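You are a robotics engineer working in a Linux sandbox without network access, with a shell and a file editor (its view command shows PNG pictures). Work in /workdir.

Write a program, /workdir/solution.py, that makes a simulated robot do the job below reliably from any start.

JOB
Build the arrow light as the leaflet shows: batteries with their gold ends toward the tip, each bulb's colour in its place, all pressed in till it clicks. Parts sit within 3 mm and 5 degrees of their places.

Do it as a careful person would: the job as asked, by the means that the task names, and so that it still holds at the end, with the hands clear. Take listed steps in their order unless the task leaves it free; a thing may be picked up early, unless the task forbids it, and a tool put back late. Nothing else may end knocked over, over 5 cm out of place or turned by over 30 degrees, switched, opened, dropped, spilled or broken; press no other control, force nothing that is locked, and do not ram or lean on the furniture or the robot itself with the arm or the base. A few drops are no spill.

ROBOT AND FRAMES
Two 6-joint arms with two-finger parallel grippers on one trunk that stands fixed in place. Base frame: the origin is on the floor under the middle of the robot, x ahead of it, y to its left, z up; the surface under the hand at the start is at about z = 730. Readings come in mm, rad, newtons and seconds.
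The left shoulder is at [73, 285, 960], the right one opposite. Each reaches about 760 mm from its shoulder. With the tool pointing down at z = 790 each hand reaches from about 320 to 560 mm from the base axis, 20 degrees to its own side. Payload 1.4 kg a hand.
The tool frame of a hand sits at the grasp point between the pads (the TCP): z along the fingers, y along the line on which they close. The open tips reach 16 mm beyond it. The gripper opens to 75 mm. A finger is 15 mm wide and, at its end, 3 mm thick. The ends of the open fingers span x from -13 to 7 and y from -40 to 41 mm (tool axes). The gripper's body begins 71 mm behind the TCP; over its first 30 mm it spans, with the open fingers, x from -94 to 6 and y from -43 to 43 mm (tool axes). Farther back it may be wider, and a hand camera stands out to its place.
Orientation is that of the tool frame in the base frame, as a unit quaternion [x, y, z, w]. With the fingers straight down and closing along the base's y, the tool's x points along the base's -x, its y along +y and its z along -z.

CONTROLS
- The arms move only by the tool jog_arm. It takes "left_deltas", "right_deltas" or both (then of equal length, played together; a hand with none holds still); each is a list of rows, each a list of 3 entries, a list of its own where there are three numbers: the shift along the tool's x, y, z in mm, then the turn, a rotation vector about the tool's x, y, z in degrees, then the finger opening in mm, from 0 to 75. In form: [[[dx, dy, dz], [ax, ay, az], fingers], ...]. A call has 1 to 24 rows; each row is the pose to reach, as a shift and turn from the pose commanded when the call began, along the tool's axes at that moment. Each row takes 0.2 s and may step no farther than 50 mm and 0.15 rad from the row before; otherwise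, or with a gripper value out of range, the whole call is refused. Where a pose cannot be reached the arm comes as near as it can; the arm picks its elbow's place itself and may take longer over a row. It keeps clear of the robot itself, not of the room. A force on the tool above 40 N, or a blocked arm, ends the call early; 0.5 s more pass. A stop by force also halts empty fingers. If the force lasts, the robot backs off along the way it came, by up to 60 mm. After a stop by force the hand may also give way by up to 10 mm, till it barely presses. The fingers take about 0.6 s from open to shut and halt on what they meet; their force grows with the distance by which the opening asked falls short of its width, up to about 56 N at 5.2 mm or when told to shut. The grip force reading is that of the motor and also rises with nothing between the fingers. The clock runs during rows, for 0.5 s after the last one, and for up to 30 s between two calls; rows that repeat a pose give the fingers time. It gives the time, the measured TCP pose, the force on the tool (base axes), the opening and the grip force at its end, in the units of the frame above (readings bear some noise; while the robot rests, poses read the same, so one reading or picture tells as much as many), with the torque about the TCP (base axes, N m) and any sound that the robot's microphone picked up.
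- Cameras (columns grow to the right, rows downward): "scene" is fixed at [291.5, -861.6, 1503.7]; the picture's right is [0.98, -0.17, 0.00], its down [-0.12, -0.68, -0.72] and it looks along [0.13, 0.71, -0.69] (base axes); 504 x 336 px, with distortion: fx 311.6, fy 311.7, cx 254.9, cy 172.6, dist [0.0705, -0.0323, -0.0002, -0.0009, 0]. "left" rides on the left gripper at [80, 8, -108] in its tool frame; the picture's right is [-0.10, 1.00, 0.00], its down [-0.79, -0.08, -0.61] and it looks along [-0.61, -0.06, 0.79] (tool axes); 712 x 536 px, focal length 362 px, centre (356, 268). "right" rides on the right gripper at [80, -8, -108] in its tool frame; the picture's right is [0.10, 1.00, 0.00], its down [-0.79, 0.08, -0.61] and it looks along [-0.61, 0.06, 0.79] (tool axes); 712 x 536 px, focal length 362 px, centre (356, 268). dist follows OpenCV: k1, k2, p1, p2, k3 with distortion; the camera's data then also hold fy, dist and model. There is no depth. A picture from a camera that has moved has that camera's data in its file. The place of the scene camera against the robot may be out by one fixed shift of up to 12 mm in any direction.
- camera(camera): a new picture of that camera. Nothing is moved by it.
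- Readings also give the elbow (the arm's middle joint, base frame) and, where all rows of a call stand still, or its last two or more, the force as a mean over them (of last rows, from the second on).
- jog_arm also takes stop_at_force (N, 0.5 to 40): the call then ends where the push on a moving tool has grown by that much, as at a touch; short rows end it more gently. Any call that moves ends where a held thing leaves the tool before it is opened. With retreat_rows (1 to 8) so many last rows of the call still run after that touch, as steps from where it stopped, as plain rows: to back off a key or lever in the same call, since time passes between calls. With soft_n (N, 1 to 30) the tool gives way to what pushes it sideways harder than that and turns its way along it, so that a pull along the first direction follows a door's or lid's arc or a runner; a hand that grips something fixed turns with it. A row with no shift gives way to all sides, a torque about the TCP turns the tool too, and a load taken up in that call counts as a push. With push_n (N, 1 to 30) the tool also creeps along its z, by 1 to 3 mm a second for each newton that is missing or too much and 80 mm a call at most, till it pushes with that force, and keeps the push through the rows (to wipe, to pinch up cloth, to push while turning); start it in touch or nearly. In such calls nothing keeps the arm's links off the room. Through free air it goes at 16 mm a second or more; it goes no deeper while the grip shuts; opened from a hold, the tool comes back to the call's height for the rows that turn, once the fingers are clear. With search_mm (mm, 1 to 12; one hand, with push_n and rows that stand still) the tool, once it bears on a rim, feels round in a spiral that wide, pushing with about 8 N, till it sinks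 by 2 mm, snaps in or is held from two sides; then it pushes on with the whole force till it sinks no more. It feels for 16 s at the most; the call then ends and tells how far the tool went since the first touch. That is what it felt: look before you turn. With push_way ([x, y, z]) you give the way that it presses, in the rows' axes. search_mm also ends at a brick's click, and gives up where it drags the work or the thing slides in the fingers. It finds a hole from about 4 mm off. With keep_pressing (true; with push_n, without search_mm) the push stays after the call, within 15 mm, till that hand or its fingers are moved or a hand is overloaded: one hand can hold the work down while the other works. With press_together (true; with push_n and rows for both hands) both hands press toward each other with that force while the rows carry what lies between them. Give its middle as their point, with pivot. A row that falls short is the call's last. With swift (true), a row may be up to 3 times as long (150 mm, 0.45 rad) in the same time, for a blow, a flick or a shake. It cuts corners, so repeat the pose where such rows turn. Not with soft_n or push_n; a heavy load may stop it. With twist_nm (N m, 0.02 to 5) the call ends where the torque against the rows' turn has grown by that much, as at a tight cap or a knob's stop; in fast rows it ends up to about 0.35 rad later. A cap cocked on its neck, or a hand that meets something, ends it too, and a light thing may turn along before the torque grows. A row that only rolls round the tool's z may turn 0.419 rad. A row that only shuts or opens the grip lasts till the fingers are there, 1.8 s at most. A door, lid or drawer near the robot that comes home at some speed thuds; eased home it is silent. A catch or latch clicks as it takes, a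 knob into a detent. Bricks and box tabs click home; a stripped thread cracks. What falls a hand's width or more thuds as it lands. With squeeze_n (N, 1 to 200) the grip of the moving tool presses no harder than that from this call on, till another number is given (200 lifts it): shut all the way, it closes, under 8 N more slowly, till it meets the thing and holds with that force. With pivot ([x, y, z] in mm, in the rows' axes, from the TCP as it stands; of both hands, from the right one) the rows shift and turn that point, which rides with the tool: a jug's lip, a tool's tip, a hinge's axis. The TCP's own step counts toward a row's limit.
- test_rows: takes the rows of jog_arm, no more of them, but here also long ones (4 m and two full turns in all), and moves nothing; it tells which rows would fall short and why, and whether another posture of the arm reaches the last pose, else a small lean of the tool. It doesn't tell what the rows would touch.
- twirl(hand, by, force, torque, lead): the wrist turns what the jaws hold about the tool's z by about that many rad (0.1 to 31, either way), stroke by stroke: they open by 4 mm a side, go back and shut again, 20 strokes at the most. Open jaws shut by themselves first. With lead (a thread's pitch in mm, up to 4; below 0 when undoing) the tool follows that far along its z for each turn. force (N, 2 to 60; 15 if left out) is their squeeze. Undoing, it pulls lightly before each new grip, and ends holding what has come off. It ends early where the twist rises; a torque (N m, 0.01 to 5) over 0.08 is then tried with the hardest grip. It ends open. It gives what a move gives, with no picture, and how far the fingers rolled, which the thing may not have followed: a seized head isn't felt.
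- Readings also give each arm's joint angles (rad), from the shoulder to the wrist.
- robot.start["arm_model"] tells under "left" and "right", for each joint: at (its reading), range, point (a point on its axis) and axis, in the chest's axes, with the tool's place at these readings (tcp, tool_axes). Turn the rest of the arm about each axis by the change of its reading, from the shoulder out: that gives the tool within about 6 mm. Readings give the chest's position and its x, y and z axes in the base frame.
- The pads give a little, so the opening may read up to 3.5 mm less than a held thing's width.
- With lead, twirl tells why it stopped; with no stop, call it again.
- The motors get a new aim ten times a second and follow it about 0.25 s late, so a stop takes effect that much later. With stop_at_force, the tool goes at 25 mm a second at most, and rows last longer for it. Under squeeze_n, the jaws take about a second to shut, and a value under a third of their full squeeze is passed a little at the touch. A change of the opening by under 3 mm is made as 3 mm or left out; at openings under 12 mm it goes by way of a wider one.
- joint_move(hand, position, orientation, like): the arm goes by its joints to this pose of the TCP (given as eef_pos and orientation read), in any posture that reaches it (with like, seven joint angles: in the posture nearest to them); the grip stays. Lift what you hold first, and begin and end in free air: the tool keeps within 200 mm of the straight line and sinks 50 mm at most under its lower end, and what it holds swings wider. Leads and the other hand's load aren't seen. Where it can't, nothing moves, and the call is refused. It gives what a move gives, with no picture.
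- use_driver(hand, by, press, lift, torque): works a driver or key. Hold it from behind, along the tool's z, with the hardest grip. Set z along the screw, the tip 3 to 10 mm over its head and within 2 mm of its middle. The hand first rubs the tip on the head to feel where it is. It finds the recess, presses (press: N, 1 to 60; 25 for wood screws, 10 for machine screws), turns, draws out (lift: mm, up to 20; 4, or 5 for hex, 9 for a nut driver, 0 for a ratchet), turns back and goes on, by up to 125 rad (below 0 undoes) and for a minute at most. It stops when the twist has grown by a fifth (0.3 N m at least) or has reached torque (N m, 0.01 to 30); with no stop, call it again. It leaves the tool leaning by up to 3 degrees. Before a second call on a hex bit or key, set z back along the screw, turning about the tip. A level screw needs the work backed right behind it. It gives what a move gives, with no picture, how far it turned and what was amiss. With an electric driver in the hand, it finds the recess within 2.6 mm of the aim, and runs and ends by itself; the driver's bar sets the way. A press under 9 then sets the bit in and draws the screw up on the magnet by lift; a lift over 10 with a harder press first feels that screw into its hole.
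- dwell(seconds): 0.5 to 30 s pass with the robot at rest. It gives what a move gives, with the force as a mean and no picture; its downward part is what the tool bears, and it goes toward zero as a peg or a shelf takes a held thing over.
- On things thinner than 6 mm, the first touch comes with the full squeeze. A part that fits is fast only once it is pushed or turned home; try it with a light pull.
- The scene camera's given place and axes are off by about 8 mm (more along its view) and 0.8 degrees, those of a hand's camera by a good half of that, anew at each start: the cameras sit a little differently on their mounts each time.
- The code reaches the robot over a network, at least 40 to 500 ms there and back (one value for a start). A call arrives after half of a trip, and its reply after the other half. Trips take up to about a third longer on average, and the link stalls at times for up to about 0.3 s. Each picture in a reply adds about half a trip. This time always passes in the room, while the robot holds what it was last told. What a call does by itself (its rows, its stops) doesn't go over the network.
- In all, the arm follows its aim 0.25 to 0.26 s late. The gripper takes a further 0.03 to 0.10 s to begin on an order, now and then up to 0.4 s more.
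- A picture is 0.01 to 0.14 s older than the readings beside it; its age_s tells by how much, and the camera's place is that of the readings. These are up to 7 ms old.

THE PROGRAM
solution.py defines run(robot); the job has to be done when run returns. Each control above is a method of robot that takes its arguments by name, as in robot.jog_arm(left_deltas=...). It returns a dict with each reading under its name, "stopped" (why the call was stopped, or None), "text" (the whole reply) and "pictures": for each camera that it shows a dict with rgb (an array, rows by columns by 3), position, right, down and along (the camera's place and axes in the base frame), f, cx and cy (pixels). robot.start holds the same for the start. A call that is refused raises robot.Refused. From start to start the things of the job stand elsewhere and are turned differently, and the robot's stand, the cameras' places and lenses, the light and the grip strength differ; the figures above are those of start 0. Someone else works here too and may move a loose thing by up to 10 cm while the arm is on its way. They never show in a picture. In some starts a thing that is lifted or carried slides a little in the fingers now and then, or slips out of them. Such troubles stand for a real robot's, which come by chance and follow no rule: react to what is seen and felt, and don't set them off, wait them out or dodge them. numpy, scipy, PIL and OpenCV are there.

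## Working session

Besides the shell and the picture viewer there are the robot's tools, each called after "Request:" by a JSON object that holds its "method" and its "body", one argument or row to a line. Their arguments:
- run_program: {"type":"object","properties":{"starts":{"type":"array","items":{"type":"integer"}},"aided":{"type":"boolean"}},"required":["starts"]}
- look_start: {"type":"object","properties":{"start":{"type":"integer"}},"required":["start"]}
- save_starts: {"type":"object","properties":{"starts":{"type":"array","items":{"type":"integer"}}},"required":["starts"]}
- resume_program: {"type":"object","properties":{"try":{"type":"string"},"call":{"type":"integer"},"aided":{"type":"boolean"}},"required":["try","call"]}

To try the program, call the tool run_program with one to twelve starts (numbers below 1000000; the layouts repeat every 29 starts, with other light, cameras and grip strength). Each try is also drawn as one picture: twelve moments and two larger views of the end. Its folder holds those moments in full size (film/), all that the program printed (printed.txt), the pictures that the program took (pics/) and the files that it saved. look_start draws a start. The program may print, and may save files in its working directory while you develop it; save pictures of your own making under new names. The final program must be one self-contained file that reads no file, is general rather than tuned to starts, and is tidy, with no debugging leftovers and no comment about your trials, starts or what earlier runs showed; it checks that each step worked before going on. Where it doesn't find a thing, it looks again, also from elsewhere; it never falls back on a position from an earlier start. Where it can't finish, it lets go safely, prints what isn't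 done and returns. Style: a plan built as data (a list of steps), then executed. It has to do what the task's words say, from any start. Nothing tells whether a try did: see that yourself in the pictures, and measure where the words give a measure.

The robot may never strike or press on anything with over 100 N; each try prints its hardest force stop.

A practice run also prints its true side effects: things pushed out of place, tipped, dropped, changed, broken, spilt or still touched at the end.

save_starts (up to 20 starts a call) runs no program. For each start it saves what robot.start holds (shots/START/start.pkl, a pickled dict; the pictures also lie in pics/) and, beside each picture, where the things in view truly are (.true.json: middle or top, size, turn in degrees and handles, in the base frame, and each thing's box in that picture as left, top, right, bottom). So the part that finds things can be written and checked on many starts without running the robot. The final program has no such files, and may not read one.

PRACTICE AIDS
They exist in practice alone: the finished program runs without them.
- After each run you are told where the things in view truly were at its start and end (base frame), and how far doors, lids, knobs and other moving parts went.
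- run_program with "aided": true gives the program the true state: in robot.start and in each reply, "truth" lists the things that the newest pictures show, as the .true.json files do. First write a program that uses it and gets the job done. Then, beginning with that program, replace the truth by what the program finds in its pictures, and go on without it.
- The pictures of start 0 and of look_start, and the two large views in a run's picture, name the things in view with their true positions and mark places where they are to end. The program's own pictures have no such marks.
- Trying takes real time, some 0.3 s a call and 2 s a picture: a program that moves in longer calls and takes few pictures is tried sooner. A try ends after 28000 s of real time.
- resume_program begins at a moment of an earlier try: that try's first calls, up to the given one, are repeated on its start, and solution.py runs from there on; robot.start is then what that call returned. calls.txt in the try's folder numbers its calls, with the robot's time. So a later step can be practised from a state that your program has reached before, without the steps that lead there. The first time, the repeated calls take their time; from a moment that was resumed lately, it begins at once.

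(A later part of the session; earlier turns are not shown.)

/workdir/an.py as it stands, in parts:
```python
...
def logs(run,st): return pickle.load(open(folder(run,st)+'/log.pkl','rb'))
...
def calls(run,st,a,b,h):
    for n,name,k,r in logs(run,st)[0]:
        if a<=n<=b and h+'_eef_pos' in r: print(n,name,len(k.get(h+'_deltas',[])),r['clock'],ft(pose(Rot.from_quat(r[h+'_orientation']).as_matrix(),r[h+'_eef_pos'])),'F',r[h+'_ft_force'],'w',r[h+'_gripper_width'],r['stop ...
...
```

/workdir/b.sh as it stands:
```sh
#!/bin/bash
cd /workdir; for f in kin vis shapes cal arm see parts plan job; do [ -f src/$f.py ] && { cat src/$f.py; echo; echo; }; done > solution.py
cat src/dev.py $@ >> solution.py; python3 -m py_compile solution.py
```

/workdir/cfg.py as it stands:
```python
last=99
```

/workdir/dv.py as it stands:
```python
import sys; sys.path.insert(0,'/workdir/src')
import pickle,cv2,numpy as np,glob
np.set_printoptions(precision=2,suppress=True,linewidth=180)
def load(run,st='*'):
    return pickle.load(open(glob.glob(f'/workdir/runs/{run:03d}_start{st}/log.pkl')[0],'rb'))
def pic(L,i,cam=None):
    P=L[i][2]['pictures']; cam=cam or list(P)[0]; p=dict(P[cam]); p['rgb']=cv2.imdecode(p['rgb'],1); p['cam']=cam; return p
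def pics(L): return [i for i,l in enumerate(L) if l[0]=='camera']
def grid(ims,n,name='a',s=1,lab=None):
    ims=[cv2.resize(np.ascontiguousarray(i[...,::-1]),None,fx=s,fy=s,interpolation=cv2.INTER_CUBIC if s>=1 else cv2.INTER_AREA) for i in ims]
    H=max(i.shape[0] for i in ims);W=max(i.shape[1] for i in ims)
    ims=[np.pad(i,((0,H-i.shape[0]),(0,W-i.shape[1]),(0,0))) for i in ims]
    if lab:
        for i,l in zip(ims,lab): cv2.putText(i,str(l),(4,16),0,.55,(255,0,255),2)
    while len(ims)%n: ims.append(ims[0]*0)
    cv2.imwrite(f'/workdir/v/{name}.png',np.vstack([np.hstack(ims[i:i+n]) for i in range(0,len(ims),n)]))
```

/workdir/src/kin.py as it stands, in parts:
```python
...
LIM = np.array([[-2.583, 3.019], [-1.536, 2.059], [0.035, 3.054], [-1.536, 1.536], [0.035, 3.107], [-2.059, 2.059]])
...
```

```bash
cd /workdir && cat > chk2.py <<'PY'
import numpy as np
SE={'r':[(-114.5,-33),(-14.5,33),(49.5,-52)],'y':[(-64.5,33),(-64.5,-33),(105.5,0)],'b':[(-114.5,33),(-14.5,-33),(49.5,52)],'k':[(52.5,0)],'p':[(-64.5,0)],'f':[(0,0)]}
def check(name,case,text):
    cx,cy,yaw=case; items=[(t.split()[0],np.array(t.split()[1:3],float)) for t in text.split(';')]
    def errs(y):
        a=np.radians(y);R=np.array([[np.cos(a),np.sin(a)],[-np.sin(a),np.cos(a)]]);out=[];used=set()
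        for k,p in items:
            d=[np.linalg.norm(R@(p-[cx,cy])-s) for s in SE[k]];used.add((k,int(np.argmin(d))));out.append(min(d))
        return max(out),len(used)
    print(name,'worst %.1f mm, %d distinct seats'%min(errs(yaw+d) for d in np.linspace(-.5,.5,11)))
PY
python3 - <<'PY'
exec(open('/workdir/chk2.py').read())
check(104,(371,21,-36),'f 371 21;p 319 59;k 413 -9;r 259 62;y 456 -41;b 340 3;r 380 -50;y 299 33;b 441 34;r 378 57;y 338 86;b 298 115')
check(105,(356,-59,48),'f 357 -59;p 313 -107;k 391 -20;r 428 -57;y 288 -84;b 351 13;r 303 -166;y 337 -129;b 254 -121;r 322 -47;y 427 19;b 371 -92')
check(106,(413,-44,133),'f 413 -44;p 456 -92;k 378 -5;r 418 28;y 342 33;b 448 -32;r 515 -106;y 433 -114;b 467 -151;r 399 -77;y 481 -69;b 342 -43')
check(107,(372,23,-36),'f 372 24;p 319 61;k 415 -8;r 381 -48;y 301 34;b 443 36;r 380 58;y 457 -39;b 299 117;r 260 64;y 339 88;b 341 5')
check(108,(380,-99,180),'f 379 -99;p 444 -99;k 327 -98;r 394 -132;y 445 -66;b 395 -66;r 495 -67;y 444 -132;b 494 -133;r 331 -46;y 274 -98;b 330 -150')
check(109,(355,-38,48),'f 354 -38;p 311 -86;k 390 1;r 427 -36;y 287 -64;b 254 -101;r 321 -27;y 425 41;b 349 34;r 303 -145;y 336 -108;b 370 -71')
check(110,(370,19,-36),'f 370 18;p 318 56;k 413 -12;r 380 -52;y 337 84;b 339 1;r 378 54;y 299 30;b 441 32;r 258 59;y 456 -43;b 297 113')
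check(111,(419,-77,120),'f 418 -78;p 450 -134;k 392 -32;r 397 -106;y 366 14;b 454 -73;r 439 -8;y 422 -149;b 447 -193;r 504 -160;y 479 -117;b 349 -60')
check(112,(372,-102,36),'f 371 -101;p 320 -139;k 415 -70;r 443 -114;y 457 -39;b 381 -30;r 341 -84;y 301 -113;b 261 -143;r 300 -196;y 340 -166;b 380 -137')
check(113,(364,24,-35),'f 365 25;p 312 62;k 407 -6;r 372 59;y 450 -37;b 435 38;r 375 -47;y 331 88;b 290 117;r 252 63;y 293 34;b 333 6')
check(114,(358,-41,48),'f 358 -42;p 315 -90;k 392 -2;r 429 -39;y 340 -111;b 257 -105;r 306 -149;y 428 38;b 373 -74;r 323 -30;y 290 -68;b 352 30')
check(115,(352,-41,60),'f 351 -41;p 319 -97;k 378 4;r 316 -37;y 405 50;b 332 28;r 422 -25;y 291 -80;b 266 -124;r 323 -157;y 348 -114;b 373 -70')
PY
head -5 runs/047_start110/calls.txt | cut -c1-250; grep -n -i "block" runs/047_start110/calls.txt | cut -c1-300; ls runs/047_start110/pics | head -60 | grep png | tr '\n' ' '
```

```text
104 worst 1.0 mm, 12 distinct seats
105 worst 1.0 mm, 12 distinct seats
106 worst 1.0 mm, 12 distinct seats
107 worst 1.0 mm, 12 distinct seats
108 worst 1.0 mm, 12 distinct seats
109 worst 1.0 mm, 12 distinct seats
110 worst 1.0 mm, 12 distinct seats
111 worst 1.4 mm, 12 distinct seats
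112 worst 1.4 mm, 12 distinct seats
113 worst 1.4 mm, 12 distinct seats
114 worst 1.0 mm, 12 distinct seats
115 worst 1.0 mm, 12 distinct seats
1 1.3 s joint_move
2 4.2 s jog_arm
3 5.0 s joint_move
4 5.9 s joint_move
5 8.0 s jog_arm
000_left.png 000_right.png 000_scene.png 008_left.png 012_left.png 017_left.png 021_left.png 030_right.png 034_right.png 038_right.png 042_right.png 047_right.png 051_right.png 055_right.png 060_right.png 078_right.png 081_right.png 105_right.png 109_right.png 112_right.png 123_right.png 127_right.png 137_right.png 143_right.png 150_right.png 155_right.png 158_right.png 167_right.png 179_right.png 182_right.png 
```

View /workdir/runs/047_start110/film.png

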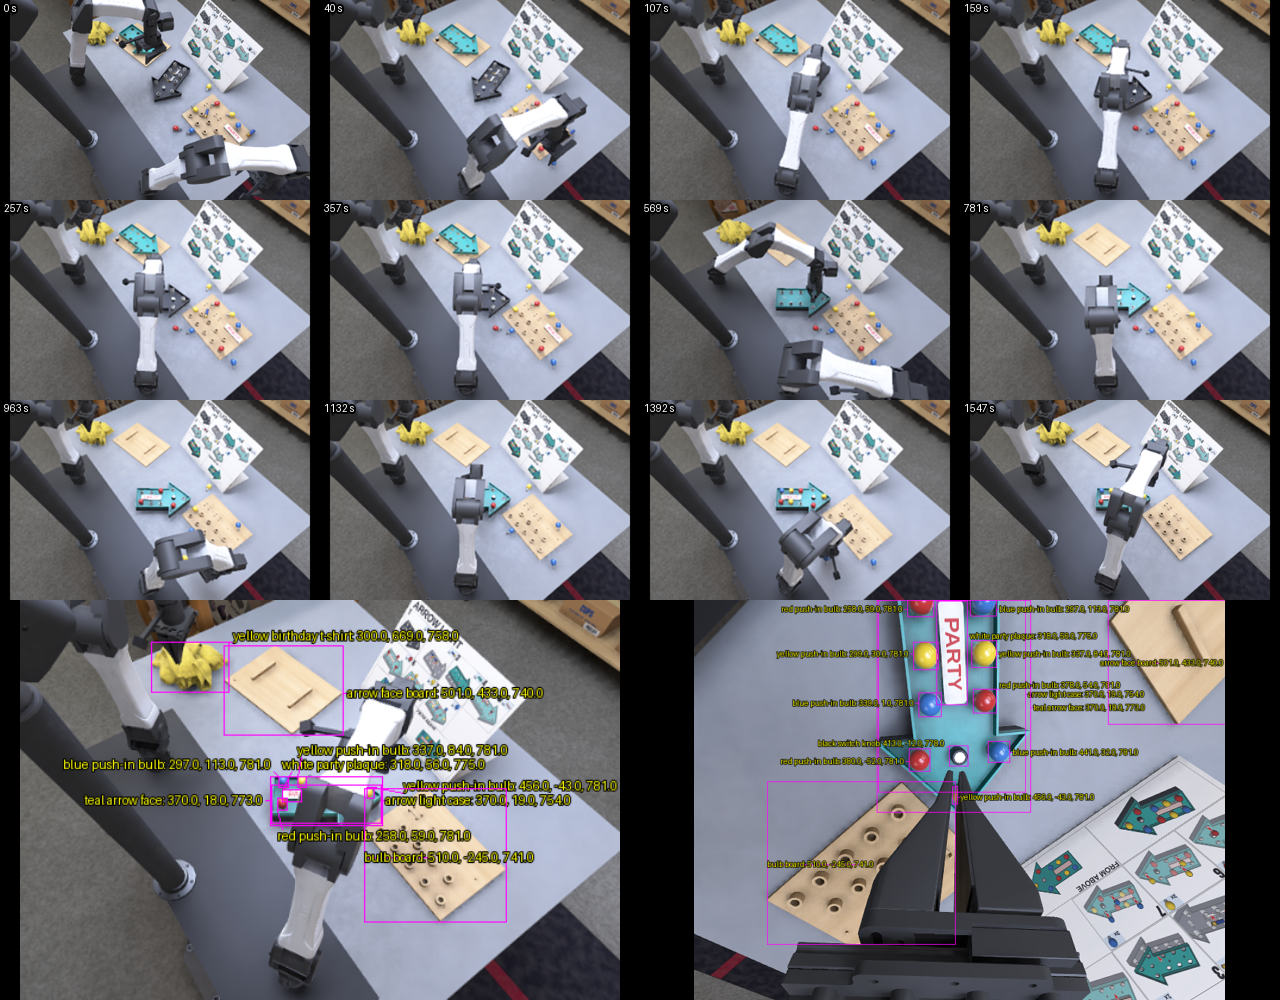

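```bash
cd /workdir && sed -n 52,130p runs/047_start110/calls.txt | awk '{printf "%s|", $0}' ; echo; python3 - <<'PY'
import cv2,json,numpy as np
from dv import grid
ims=[]
for n in (55,60,78,81,105,109):
    f=f'/workdir/runs/047_start110/pics/{n:03d}_right'
    p=json.load(open(f+'.json')); print(n,p['position'],p['along'])
    im=cv2.imread(f+'.png')[...,::-1].copy(); cv2.putText(im,str(n),(5,25),0,.8,(255,0,0),2); ims.append(im)
grid(ims,3)
PY
```

```text
52 116.0 s jog_arm|53 116.8 s joint_move|54 119.6 s jog_arm|55 121.2 s jog_arm|56 123.5 s jog_arm|57 124.4 s jog_arm|58 125.3 s joint_move|59 129.9 s jog_arm|60 130.8 s joint_move|61 130.9 s camera|62 136.3 s jog_arm|63 137.2 s joint_move|64 137.3 s camera|65 139.6 s jog_arm|66 140.8 s jog_arm|67 142.1 s jog_arm|68 144.1 s jog_arm|69 145.7 s jog_arm|70 147.3 s jog_arm|71 150.4 s jog_arm|72 153.1 s jog_arm|73 158.5 s jog_arm|74 159.8 s jog_arm|75 162.5 s jog_arm|76 163.3 s joint_move|77 164.6 s jog_arm|78 166.1 s jog_arm|79 168.0 s jog_arm|80 170.1 s jog_arm|81 172.3 s jog_arm|82 174.4 s jog_arm|83 175.2 s joint_move|84 175.4 s camera|85 180.5 s jog_arm|86 181.4 s joint_move|87 181.5 s camera|88 188.5 s jog_arm|89 189.4 s joint_move|90 189.6 s camera|91 191.7 s jog_arm|92 193.1 s jog_arm|93 194.4 s jog_arm|94 196.5 s jog_arm|95 197.7 s jog_arm|96 199.0 s jog_arm|97 200.7 s jog_arm|98 203.3 s jog_arm|99 203.5 s camera|100 209.5 s jog_arm|101 210.6 s jog_arm|102 211.5 s joint_move|103 211.6 s camera|104 213.7 s jog_arm|105 215.0 s jog_arm|106 216.2 s jog_arm|107 218.1 s jog_arm|108 219.6 s jog_arm|109 221.8 s jog_arm|110 224.1 s jog_arm|111 225.0 s joint_move|112 225.1 s camera|113 231.2 s jog_arm|114 236.6 s jog_arm|115 238.3 s jog_arm|116 239.2 s joint_move|117 239.3 s camera|118 241.3 s jog_arm|119 243.5 s jog_arm|120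 245.0 s jog_arm|121 246.7 s jog_arm|122 249.3 s jog_arm|123 249.5 s camera|124 255.1 s jog_arm|125 257.3 s jog_arm|126 258.2 s joint_move|127 258.4 s camera|128 262.3 s jog_arm|129 263.6 s jog_arm|130 263.7 s camera|
55 [390.0, 15.2, 1037.2] [-0.0456, 0.5287, -0.8476]
60 [363.3, 22.2, 867.1] [0.8523, 0.3901, -0.3486]
78 [367.1, 41.6, 1036.2] [0.5863, 0.0149, -0.81]
81 [356.7, -3.3, 903.3] [0.7133, 0.3425, -0.6115]
105 [367.7, 14.0, 1054.8] [-0.2775, 0.3017, -0.9122]
109 [556.1, -389.6, 970.8] [0.2266, 0.3658, -0.9027]
```

View /workdir/v/a.png

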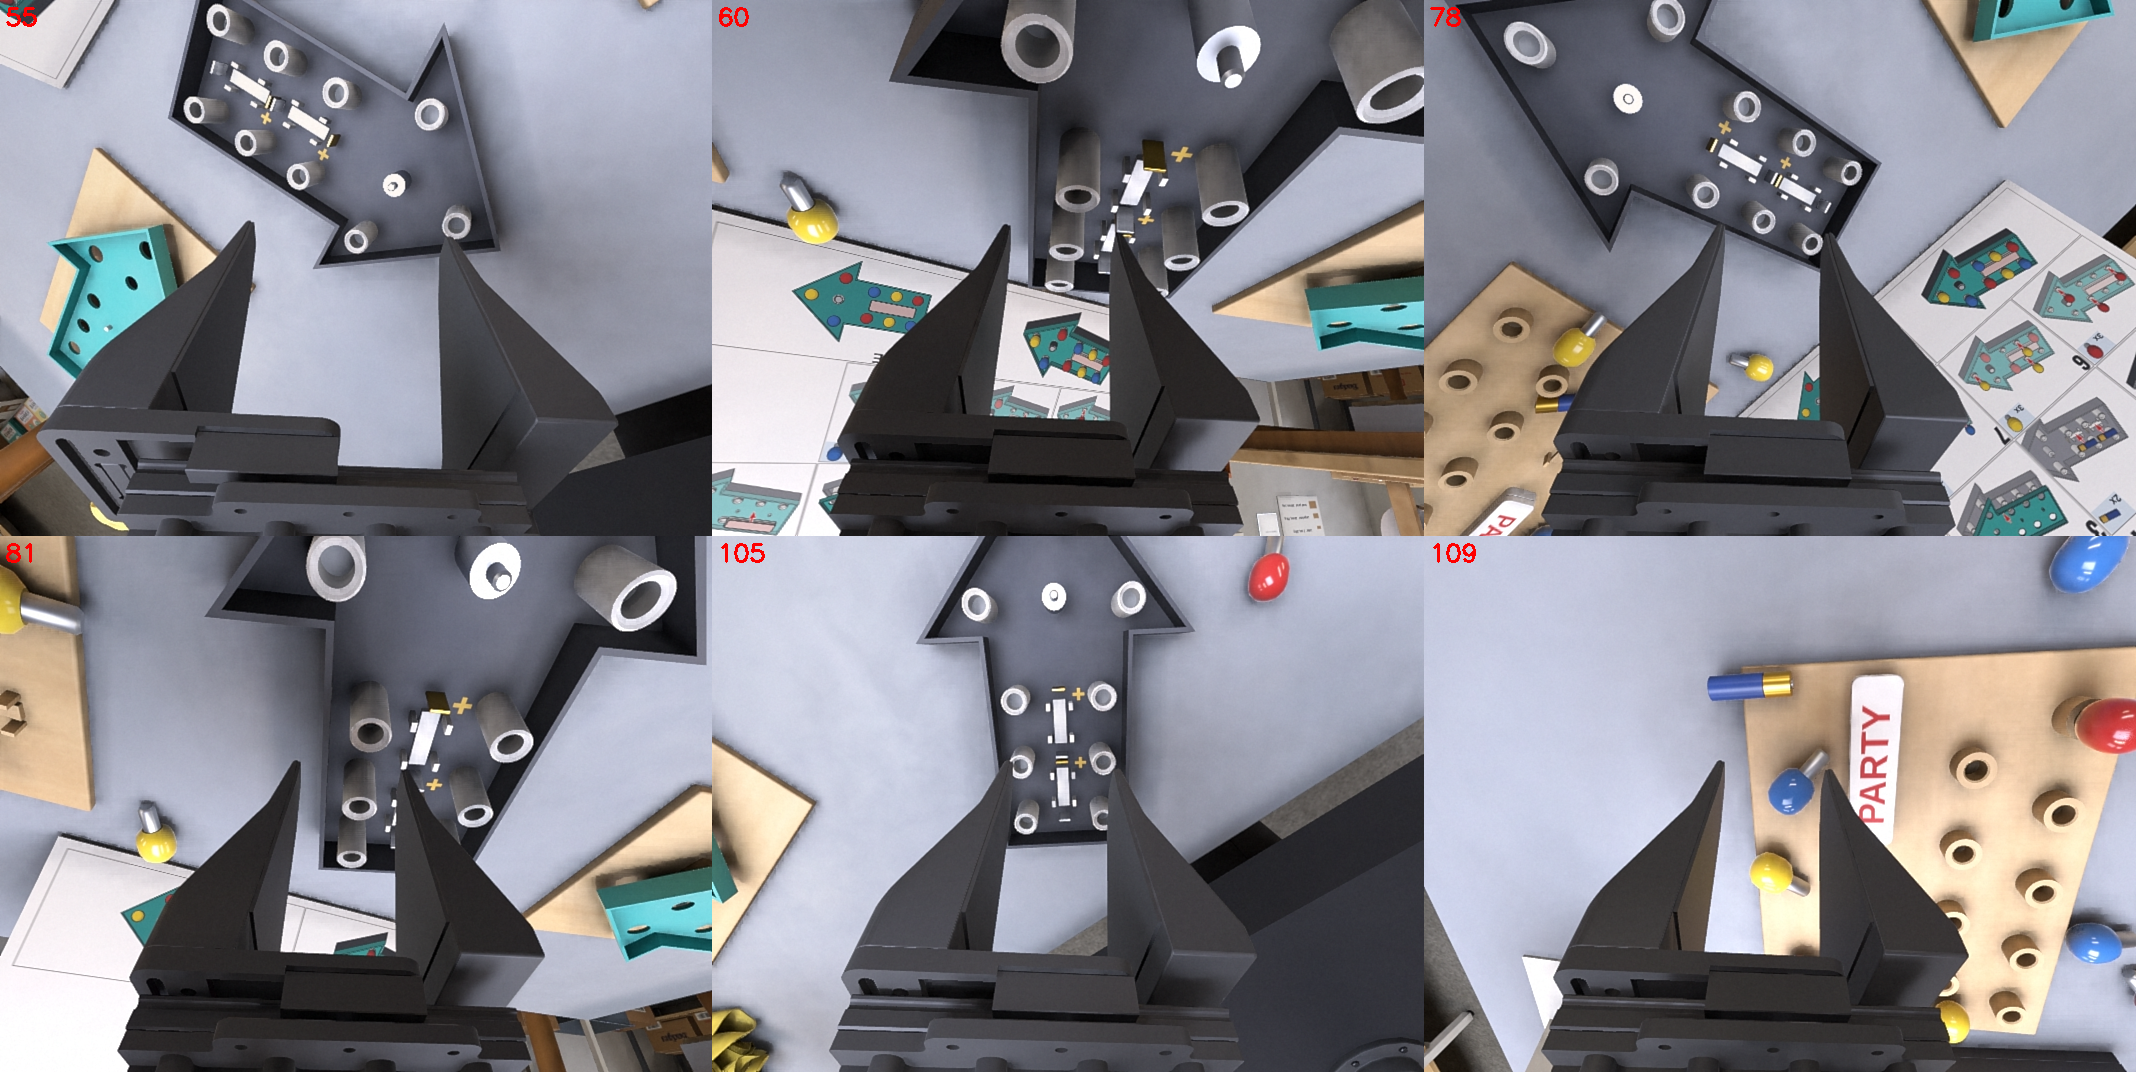

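```bash
cd /workdir && cat src/arm.py
```

```text
# ---------------------------------------------------------------- moving an arm

STIFFNESS = np.array([80., 80, 80, 10, 10, 10])
LAG = np.array([7.5, 20, 14, 23, 16.5, 13]) / 1000
RUN_UP = np.array([5, 4, 4, 6, 6, 6]) / 1000
HAND = np.array([(x, s * y, z) for s in (-1, 1) for x, y, z in
                 [(0, 24, 16), (-96, 50, -49), (10, 66, -66), (-96, 60, -190), (78, 24, -98), (104, 24, -112), (96, 24, -138)]])
CLEAR = TABLE + 90
STAND_FRONT, STAND_TOP, LEAFLET = 182., 925., 680.
REST = {'left': pose(down(40), [230, 470, 960]), 'right': pose(down(-40), [230, -470, 960])}


class Failed(Exception):
    """A move or a step did not work out."""


class Lost(Failed):
    """A thing was not found anywhere on the table."""


def camera_pose(picture):
    axes = np.array([picture['right'], picture['down'], picture['along']]).T
    return pose(Rot.from_matrix(axes).as_matrix(), picture['position'])


def in_room(T, slack=0):
    """Whether the hand is off the robot's stand, by slack less than usual, and its body short of the leaflet, which leans back."""
    x, y, z = np.moveaxis(apply(T, HAND), -1, 0)
    off_stand = (x > STAND_FRONT - slack) | (z > STAND_TOP - 3 * slack)
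    off_leaflet = (x < np.maximum(LEAFLET, T[..., 0, 3:]) + .45 * (z - TABLE)) | (y < -200) | (HAND[:, 2] > 0)
    return ((z > TABLE - 20) & off_stand & off_leaflet).all(-1)


class Arm:
    """Drives one soft arm by joint angles, leading each joint by the lag that friction causes."""

    def __init__(self, robot, hand, calibration):
        self.robot, self.hand, self.cal = robot, hand, calibration
        self.opening, self.aim, self.sure, self.clicks = 75., None, False, 0
        self.trim = np.array([np.zeros(6), np.zeros(6), [0, -.009, -.005, 0, 0, 0]])
        self.bear()
        self.take(robot.start)
        self.bracket = inv(fk(hand, self.q)) @ camera_pose(robot.start['pictures'][hand])

    def bear(self, points=(), weight=0., centre=(0, 0, 0)):
        """Notes what the hand carries, in the tool's frame."""
        self.bulk, self.burden = np.vstack([HAND, *points]), (weight, centre)

    def take(self, reply):
        self.reply = reply
        self.clicks += 'snap' in str(reply.get('heard'))
        read = pose(Rot.from_quat(reply[self.hand + '_orientation']).as_matrix(), reply[self.hand + '_eef_pos'])
        self.q = ik(self.hand, read)
        self.width, self.force = reply[self.hand + '_gripper_width'], np.array(reply[self.hand + '_ft_force'])

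    def picture(self):
        """Takes a picture; its camera's place is also the freshest reading of the joints."""
        reply = self.robot.camera(camera=self.hand)
        picture = reply['pictures'][self.hand]
        self.clicks += 'snap' in str(reply.get('heard'))
        self.q = ik(self.hand, camera_pose(picture) @ inv(self.bracket))
        return picture, self.q, self.width

    def at(self, q):
        return self.cal.tool(self.hand, q)

    @property
    def pose(self):
        return self.at(self.q)

    def joints(self, T):
        return self.cal.joints(self.hand, T)

    def margin(self, T):
        """How far the joints are from their limits, and the elbow from straight, with the tool at T."""
        q = self.joints(T)
        return np.minimum(np.minimum(q - LIM[:, 0], LIM[:, 1] - q).min(-1), q[..., 2] - .45)

    def sync(self, q=None):
        """Tells the arm an absolute aim, from which later rows count."""
        q = np.clip(self.q if q is None else q, LIM[:, 0] + .06, LIM[:, 1] - .06)
        T = fk(self.hand, q)
        try:
            self.take(self.robot.joint_move(hand=self.hand, position=T[:3, 3].tolist(), like=np.insert(q, 2, 0).tolist(),
                                            orientation=Rot.from_matrix(T[:3, :3]).as_quat().tolist()))
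        except self.robot.Refused:
            self.aim = self.q if self.aim is None else self.aim
            return False
        self.aim, self.sure = (self.q, False) if self.reply['stopped'] else (q, True)
        return self.sure

    def jog(self, steps, **options):
        """Sends rows of turns and shifts; gives why the arm did not get to their end, or None."""
        rows = [[s[3:].tolist(), np.degrees(s[:3]).tolist(), float(self.opening)] for s in steps]
        try:
            self.take(self.robot.jog_arm(**{self.hand + '_deltas': rows}, **options))
        except self.robot.Refused as refusal:
            return str(refusal)
        return self.reply['stopped'] or ('out of reach' if 'out of reach' in self.reply['text'] else None)

    def play(self, aims):
        """Goes through the joint aims; gives why the arm did not get to their end, or None."""
        path, last = [], self.aim
        for q in aims:
            q = np.clip(q, LIM[:, 0] + .055, LIM[:, 1] - .055)
            step = gap(fk(self.hand, last), fk(self.hand, q))
            n = int(max(np.linalg.norm(step[:3]) / .135, np.linalg.norm(step[3:]) / 44)) + 1
            path += [last + (q - last) * (i + 1) / n for i in range(n)]
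            last = q
        while path:
            part, path = path[:24], path[24:]
            trouble = self.jog([gap(fk(self.hand, self.aim), fk(self.hand, q)) for q in part])
            if trouble:
                self.aim, self.sure = self.q, False
                return trouble
            self.aim = part[-1]
        return None

    def lead(self, q, way):
        """How far each joint's aim has to be ahead of q as it moves that way (1, -1 or 0); friction grows with the load."""
        sag, lag = self.sag(q), LAG.copy()
        lag[1] *= np.linalg.norm(fk(self.hand, q)[:2, 3] - [60, 300 * SIDE[self.hand]]) / 350
        return sag + way * (lag + .55 * np.abs(sag)) + self.trim[way, range(6)]

    def follow(self, path, hold=1):
        """Follows joint angles, each joint led in the way that it moves."""
        aims, last, way = [], self.q, np.zeros(6, int)
        for q in path:
            moving = np.abs(q - last) > .0015
            way, last = np.where(moving, np.sign(q - last), way).astype(int), np.where(moving, q, last)
            aims.append(q + self.lead(q, way))
        return self.play(aims + aims[-1:] * hold)

    def line(self, start, end, step):
        """Joint angles along the straight way between two poses of the tool."""
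        d = gap(start, end)
        n = int(max(np.linalg.norm(d[3:]), np.linalg.norm(d[:3]) * 220) / step) + 1
        way = np.array([nudge(start, d * (i + 1) / n) for i in range(n)])
        if self.margin(way).min() < -.1:
            raise Failed('out of reach')
        return list(self.joints(way))

    def move(self, T, step=20.):
        """Goes straight to T, step mm a row."""
        trouble = self.follow(self.line(self.pose, T, step), 2)
        if trouble:
            raise Failed(trouble)

    def reach(self, T, step):
        """Goes straight to T and makes up for a miss, learning from it, unless the hand bears on something."""
        for _ in range(3):
            start = self.q
            self.move(T, step)
            if self.force[2] > 3.5:
                return
            moved = np.where(np.abs(self.q - start) > .003, np.sign(self.q - start), 0).astype(int)
            self.trim[moved, range(6)] += .7 * np.clip(self.joints(T) - self.q, -.015, .015) * np.abs(moved)
            self.trim = np.clip(self.trim, -.016, .016)
            if np.linalg.norm((self.pose - T)[:3, 3]) < 2 + self.burden[0] / 3:
                return

    def descend(self, T, high, low):
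        """Comes down over T from high to low. Each joint takes a run-up, so that friction errs alike every time."""
        path = self.joints(raised(T, np.linspace(high, low, 5)[:, None]))
        start = path[0] - np.where(path[-1] - path[0] < -.0015, -1, 1) * RUN_UP
        if trouble := self.follow(self.line(self.pose, raised(T, high), 7) + [start, start, path[0], *path], 2):
            raise Failed(trouble)

    def above(self, q):
        """q, or the joint angles nearby at which the hand and its load clear all things."""
        T = self.at(q)
        x, _, z = apply(T, self.bulk).T
        lack = (np.interp(x, [STAND_FRONT - 22, STAND_FRONT], [STAND_TOP, CLEAR]) - z).max()
        if lack <= 0:
            return q
        inward = unit([60 - T[0, 3], 300 * SIDE[self.hand] - T[1, 3], 0])
        choices = pose(T[:3, :3], T[:3, 3] + lack * UP + np.outer([0, 10, 20, 40, 60], inward))
        return self.joints(choices[np.minimum(self.margin(choices), .03).argmax()])

    def travel(self, T):
        """Goes up, across and down to T."""
        if self.margin(T) < .02:
            raise Failed('out of reach')
        if not self.sure:
            if self.aim is not None:
                self.play([self.above(self.q)])
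            self.sync()
        goal = self.joints(T)
        a, b = self.above(self.q), self.above(goal)
        n = int(max(np.abs(b - a) / [.085, .1, .1, .12, .12, .12])) + 1
        rise = [] if a is self.q else self.line(self.pose, self.at(a), 25)
        fall = [] if b is goal else self.line(self.at(b), T, 20)
        trouble = self.follow(rise + [self.above(a + (b - a) * (i + 1) / n) for i in range(n)] + fall)
        if trouble == 'out of reach' and self.sync(b):
            trouble = self.follow(self.line(self.pose, T, 20))
        if trouble:
            raise Failed(trouble)
        self.sync(self.aim)

    def grip(self, opening):
        self.opening = opening
        self.play([self.aim] * 4)

    def load(self, force, point, q):
        """The lead of the joints that pushes down with force at a point of the tool."""
        T, J = fk(self.hand, q + self.cal.offset(self.hand), True)
        return J.T @ np.r_[-UP, np.cross(T[:3, :3] @ point, -UP)] * force / 1000 / STIFFNESS

    def sag(self, q):
        """The lead that bears what the hand carries."""
        return -self.load(*self.burden, q)

    def press(self, T, point, force):
        """Presses down with a point of the tool, on the vertical through the pose T."""
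        T = raised(T, self.pose[2, 3] - T[2, 3])
        q, lower = self.joints(T), self.joints(raised(T, -2))
        return self.play([q + self.load(force, point, q) + self.sag(q) + .8 * LAG * np.sign(lower - q)] * 3)

    def push(self, force, **search):
        """Lets the robot's own force control push down, and feel round for a hole if so told."""
        way = fk(self.hand, self.q + self.cal.offset(self.hand))[:3, :3].T @ -UP
        self.jog(np.zeros((3, 6)), push_n=force, push_way=way.tolist(), **search)
        self.aim, self.sure = self.q, False

    def ease(self):
        """Stops pressing."""
        if self.sure:
            self.play([self.q + self.sag(self.q)] * 2)
        else:
            self.sync(self.q + self.sag(self.q))

    def viewpoint(self, target, distance, spin=None, unlike=None):
        """A tool pose from which the camera sees target ahead of the fingers.

        spin is the wanted turn of the hand, unlike a direction of view from which to keep away."""
        target = np.asarray(target, float)
        lean, roll, twist, far = combinations((-10, 0, 10, 20, 30, 40, 50), (-15, 0, 15), range(-90, 91, 30), (1, 1.25, 1.6))
        R = rz(heading(target[:2] - [60, 300 * SIDE[self.hand]])) @ ry(-lean) @ rx(roll) @ down(twist)
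        sight = ry(-19)[:, 2]
        T = pinned(R, self.cal.mount(self.hand)[:3, 3] + np.outer(far * distance, sight), target)
        cost = 3 * np.arccos(-(R @ sight)[:, 2]) ** 2 + 4 * (far - 1) + .25 * np.abs(self.joints(T) - self.q).max(1)
        cost += 0 if spin is None else np.abs(twist - spin) / 30
        cost += 0 if unlike is None else 8 * np.maximum(0, .5 - np.arccos(np.minimum(1, R @ sight @ unlike)))
        cost[(self.margin(T) < .16) | ~in_room(T) | (apply(T, self.bulk)[..., 2].min(1) < CLEAR - 5)] = np.inf
        if np.isinf(cost.min()):
            raise Failed('no place to look from')
        return T[cost.argmin()]
```

```bash
cd /workdir && cat > bat.py <<'PY'
import cv2,json,glob,sys,numpy as np
from dv import grid
ims=[]
for d in sorted(glob.glob(f'/workdir/runs/{sys.argv[1]}_start*')):
    F=sorted((f for f in glob.glob(d+'/pics/*.png') if '/000_' not in f),key=lambda f:int(f.split('/')[-1].split('_')[0]))
    # the last right-hand picture before the left hand takes the face
    hands=[f.split('_')[-1][:-4] for f in F]
    i=next(i for i in range(18,len(F)) if hands[i]=='left' and hands[i-1]=='right')
    f=F[i-1]; im=cv2.imread(f)[...,::-1][0:330,156:556].copy()
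    cv2.putText(im,d[-3:]+' '+f.split('/')[-1][:3],(5,22),0,.7,(255,0,0),2); ims.append(im)
grid(ims,4)
PY
python3 bat.py 047; echo "last=0" > cfg.py; ./b.sh
```

```text
(no output)
```

View /workdir/v/a.png

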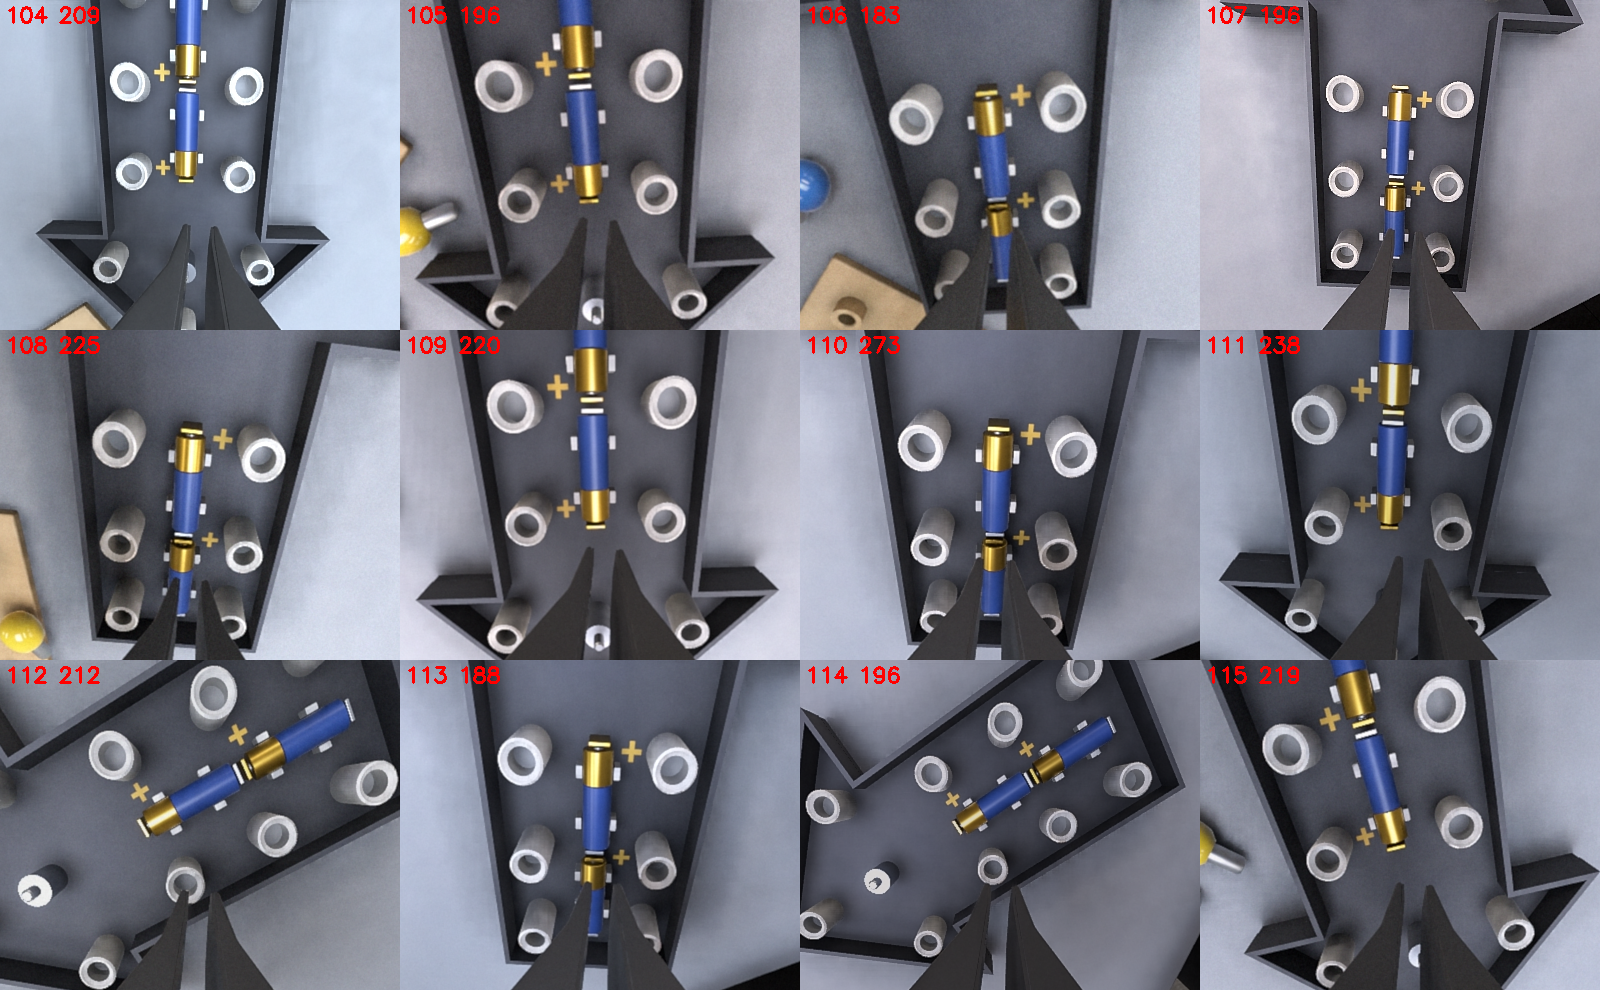

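Request:
{"method": "run_program", "body": {
  "starts": [110],
  "aided": true
}}

```text
start 110: the program ran to its end; ended at 245 s after 119 calls; force stops 0; side effects: none; picture: runs/048_start110/film.png
truly, at the start (base frame, mm): arrow light case middle [462.0, 93.0, 754.0], turned -159.0 degrees; teal arrow face middle [501.0, 430.0, 760.0], turned -79.0 degrees; white party plaque middle [540.0, -330.0, 746.0], turned -90.0 degrees; black switch knob middle [390.0, 538.0, 749.0], turned -79.0 degrees; blue and gold battery middle [506.0, -174.0, 746.0], turned -145.0 degrees; blue and gold battery middle [612.0, -379.0, 746.0], turned -179.0 degrees; red push-in bulb middle [430.0, -355.0, 762.0], turned -90.0 degrees; yellow push-in bulb middle [472.0, -117.0, 750.0], turned 43.0 degrees; blue push-in bulb middle [377.0, -200.0, 741.0], turned 131.0 degrees; red push-in bulb middle [333.0, -151.0, 741.0], turned 39.0 degrees; yellow push-in bulb middle [600.0, -249.0, 750.0], turned 95.0 degrees; blue push-in bulb middle [438.0, -438.0, 741.0], turned -44.0 degrees; red push-in bulb middle [580.0, -159.0, 750.0], turned 102.0 degrees; yellow push-in bulb middle [622.0, -58.0, 741.0], turned 21.0 degrees; blue push-in bulb middle [584.0, -321.0, 750.0], turned -180.0 degrees; arrow face board middle [501.0, 432.0, 740.0], turned -79.0 degrees
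truly, at the end (base frame, mm): arrow light case middle [370.0, 25.0, 754.0], turned -35.0 degrees; teal arrow face middle [501.0, 430.0, 760.0], turned -79.0 degrees; white party plaque middle [540.0, -330.0, 746.0], turned -90.0 degrees; black switch knob middle [390.0, 538.0, 749.0], turned -79.0 degrees; blue and gold battery middle [506.0, -174.0, 746.0], turned -145.0 degrees; blue and gold battery middle [612.0, -379.0, 746.0], turned -179.0 degrees; red push-in bulb middle [430.0, -355.0, 762.0], turned -90.0 degrees; yellow push-in bulb middle [472.0, -117.0, 750.0], turned 43.0 degrees; blue push-in bulb middle [377.0, -200.0, 741.0], turned 131.0 degrees; red push-in bulb middle [333.0, -151.0, 741.0], turned 39.0 degrees; yellow push-in bulb middle [600.0, -249.0, 750.0], turned 95.0 degrees; blue push-in bulb middle [438.0, -438.0, 741.0], turned -44.0 degrees; red push-in bulb middle [580.0, -159.0, 750.0], turned 102.0 degrees; yellow push-in bulb middle [622.0, -58.0, 741.0], turned 21.0 degrees; blue push-in bulb middle [584.0, -321.0, 750.0], turned -180.0 degrees; yellow birthday t-shirt middle [300.0, 669.0, 758.0], its own corners (two of the hem, then the upper outer ends) [[237.0, 687.0, 732.0], [266.0, 600.0, 732.0], [296.0, 573.0, 731.0], [256.0, 751.0, 731.0]], the middle of its top edge [400.0, 648.0, 732.0], 20% lying open
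case: stopped in row 12 (right hand): the arm was blocked; the commanded pose is now the measured one
review None
clicked 0 clock 245.4 cpu 26
```

```bash
cd /workdir && grep -v "^        " runs/048_start110/trace.txt | cut -c1-260 | tail -42; python3 - <<'PY'
exec(open('an.py').read())
calls(48,110,62,84,'right')
for n,name,k,r in logs(48,110)[0]:
    if 70<=n<=75 and name=='jog_arm':
        print(n,r['right_joint angles'],r['right_elbow'],r['right_wrist_torque']); 
        if r['stopped']: print(r['text'][:900]); 
print(LIM.tolist())
PY
```

```text
   0     0 ======== 0 case cpu 1
  40    73 survey {'face': '(500.6,430.9,-78.7)', 'case': '(462.2,93.8,-159.4)', 'board': '(510.6,-245.2,-90.0)'}
  40    73 find_case 
  43    92 look r ['case'] (462.2,93.9,-159.4) err[0.2 0.9 0. ] dyaw-0.4
  43    92 move_case (462.2,93.9,-159.4) -> (370.0,20.0,-36.0)
  47   101 look r ['case'] (462.0,93.7,-159.4) err[-0.   0.7  0. ] dyaw-0.4
  47   101 close_on right case [462.   93.7 730. ] ax[-0.94, -0.35, -0.0] flat=False s0 err[-0.   0.7  0. ] dyaw-0.4 tool [485.5  60.7 759.5] lean28 roll0 yaw21 cost 6.3 hold (-14.5, 39.25, 26) 31.5
  48   104 reach [-0.7  0.2  0. ] F0.9
  50   107 reach [-0.6 -0.3 -0.2] F-0.6
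  50   107 height_over -0.2 F[-2.  -2.7 -0.6]
  51   109 close_on width 31.3 G [21.6 39.2 21.7] z[-0.47, -0.0, -0.88] x[0.88, -0.0, -0.47]
  52   112    # STOP stopped in row 12 (right hand): the arm was blocked; the commanded pose is now the measured one
  52   112 FAILED stopped in row 12 (right hand): the arm was blocked; the commanded pose is now the measured one ['attempt:2457', 'place_case:2084', 'new:2579', 'move_case:2112', 'lift:1926', 'move:860']
  52   112 recover held True width 31.3
  54   116    # STOP stopped in row 8 (right hand): the arm was blocked; the commanded pose is now the measured one
  54   116 drop_it 
  56   120 find_case 
  61   127 look r ['case'] (430.0,61.2,-159.8) err[-0.   0.2  0. ] dyaw0.2
  61   127 move_case (430.0,61.2,-159.8) -> (370.0,20.0,-36.0)
  64   134 look r ['case'] (517.6,109.6,-162.2) err[-1.4  3.6  0. ] dyaw-0.2
  64   134 find_case 
  67   140 look r ['case'] (518.7,108.4,-162.3) err[-0.3  2.4  0. ] dyaw-0.3
  67   140 move_case (518.7,108.4,-162.3) -> (370.0,20.0,-36.0)
  75   156 look l ['case'] (519.5,107.2,-162.4) err[0.5 1.2 0. ] dyaw-0.4
  75   156 close_on left case [519.5 107.2 730. ] ax[-0.95, -0.3, -0.0] flat=False s0 err[0.5 1.2 0. ] dyaw-0.4 tool [519.3 148.3 757.8] lean5 roll0 yaw18 cost 4.0 hold (-14.5, -39.25, 26) 31.5
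  78   161 reach [ 4.   0.4 -1.5] F-0.3
  80   164 reach [-0.1  1.1  0.6] F1.1
  80   164 height_over 0.9 F[-0.7 -0.2  1.1]
  81   167 close_on width 31.3 G [ 14.9 -39.2  26.7] z[-0.09, 0.0, -1.0] x[1.0, -0.0, -0.09]
  89   188 reach [-0.4 -1.4 -1.9] F-10.5
  92   194 find_case 
  95   197 look l ['board', 'case'] (372.1,18.4,20.6) err[ 1.1 -0.6  0. ] dyaw-0.4
  95   197 move_case (372.1,18.4,20.6) -> (370.0,20.0,-36.0)
  98   205 look l ['case'] (372.2,18.4,20.6) err[ 1.2 -0.6  0. ] dyaw-0.4
  98   205 close_on left case [372.2  18.4 730. ] ax[0.94, 0.35, 0.0] flat=False s0 err[ 1.2 -0.6  0. ] dyaw-0.4 tool [343.   49.3 758. ] lean0 roll0 yaw21 cost 4.0 hold (-14.5, 39.25, 26) 31.5
 101   210 reach [-0.3 -0.5  0.9] F0.8
 102   212 reach [-0.9 -0.5  0.2] F1.8
 102   212 height_over 0.7 F[-0.2 -0.7  1.8]
 103   213 close_on width 31.3 G [-17.5 -39.2  28. ] z[-0.0, 0.0, -1.0] x[-1.0, 0.0, 0.0]
 109   225 reach [ 0.8  3.  -1.5] F-11.1
 112   231 find_case 
 115   236 look l ['board', 'case'] (371.6,24.2,-35.6) err[ 1.6 -0.8  0. ] dyaw-0.6
62 jog_arm 13 132.8 [452.4  44.3 823. ] lean15 roll2 yaw19 F [1.3, 0.4, 1.5] w 39.4  
63 joint_move 0 133.7 [452.1  44.3 821.1] lean15 roll2 yaw19 F [1.8, 0.2, 0.5] w 39.4  
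65 jog_arm 17 138.7 [498.   60.9 929.1] lean-12 roll25 yaw-43 F [-0.7, 0.7, -1.2] w 39.4  
66 joint_move 0 139.6 [498.3  61.5 929.5] lean-13 roll24 yaw-43 F [2.1, 1.0, -0.2] w 39.4  
68 jog_arm 24 146.5 [ 224.5 -484.1  960.7] lean4 roll-1 yaw-42 F [0.8, -1.2, 0.6] w 39.4  
69 jog_arm 1 147.4 [ 222.9 -484.2  960.3] lean4 roll-1 yaw-41 F [1.5, -1.5, 0.2] w 39.4  
70 joint_move 0 148.2 [ 222.7 -484.1  960.2] lean4 roll-1 yaw-41 F [1.6, -0.3, 0.2] w 39.4  
71 jog_arm 0 149.6 [ 222.7 -484.1  960.2] lean4 roll-1 yaw-41 F [0.5, -0.6, -0.3] w 39.4  
72 joint_move 0 150.5 [ 222.6 -484.   960.2] lean4 roll-1 yaw-41 F [0.7, -0.1, 0.1] w 39.4  
73 jog_arm 0 155.1 [ 222.2 -484.   960.4] lean4 roll-1 yaw-41 F [2.0, -1.2, -0.1] w 39.4  
74 joint_move 0 156.0 [ 222.1 -484.   960.4] lean4 roll-1 yaw-41 F [1.0, -0.8, 0.2] w 39.4  
76 jog_arm 0 158.3 [ 222.  -483.9  960.4] lean4 roll-1 yaw-41 F [0.5, -0.6, 0.8] w 39.4  
77 jog_arm 0 159.6 [ 221.9 -483.9  960.5] lean4 roll-1 yaw-41 F [0.0, -0.8, -0.1] w 39.4  
78 jog_arm 0 160.9 [ 221.9 -483.9  960.5] lean4 roll-1 yaw-41 F [1.0, -1.1, 0.5] w 39.4  
79 jog_arm 0 162.9 [ 221.8 -483.9  960.5] lean4 roll-1 yaw-41 F [1.3, -0.5, -0.2] w 39.4  
80 jog_arm 0 164.4 [ 221.7 -483.8  960.5] lean4 roll-1 yaw-41 F [0.1, 0.4, -0.3] w 39.4  
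81 jog_arm 0 166.7 [ 221.8 -484.   960.3] lean4 roll-1 yaw-41 F [0.7, -0.5, -0.3] w 39.4  
82 jog_arm 0 169.7 [ 221.7 -484.   960.3] lean4 roll-1 yaw-41 F [1.6, -0.4, 0.8] w 39.4  
83 jog_arm 0 172.4 [ 221.6 -483.9  960.3] lean4 roll-1 yaw-41 F [0.9, -1.1, 0.8] w 39.4  
84 jog_arm 0 177.9 [ 221.4 -483.9  960.3] lean4 roll-1 yaw-41 F [1.0, -0.9, 0.2] w 39.4  
71 [-0.822, 0.003, 0.0, 1.89, 1.178, 1.581, -0.103] [74.1, -315.0, 1223.9] [-0.01, -0.02, -0.04]
73 [-0.822, 0.003, 0.0, 1.89, 1.178, 1.581, -0.103] [74.1, -315.0, 1223.9] [-0.01, -0.08, -0.04]
[[-2.583, 3.019], [-1.536, 2.059], [0.035, 3.054], [-1.536, 1.536], [0.035, 3.107], [-2.059, 2.059]]
```

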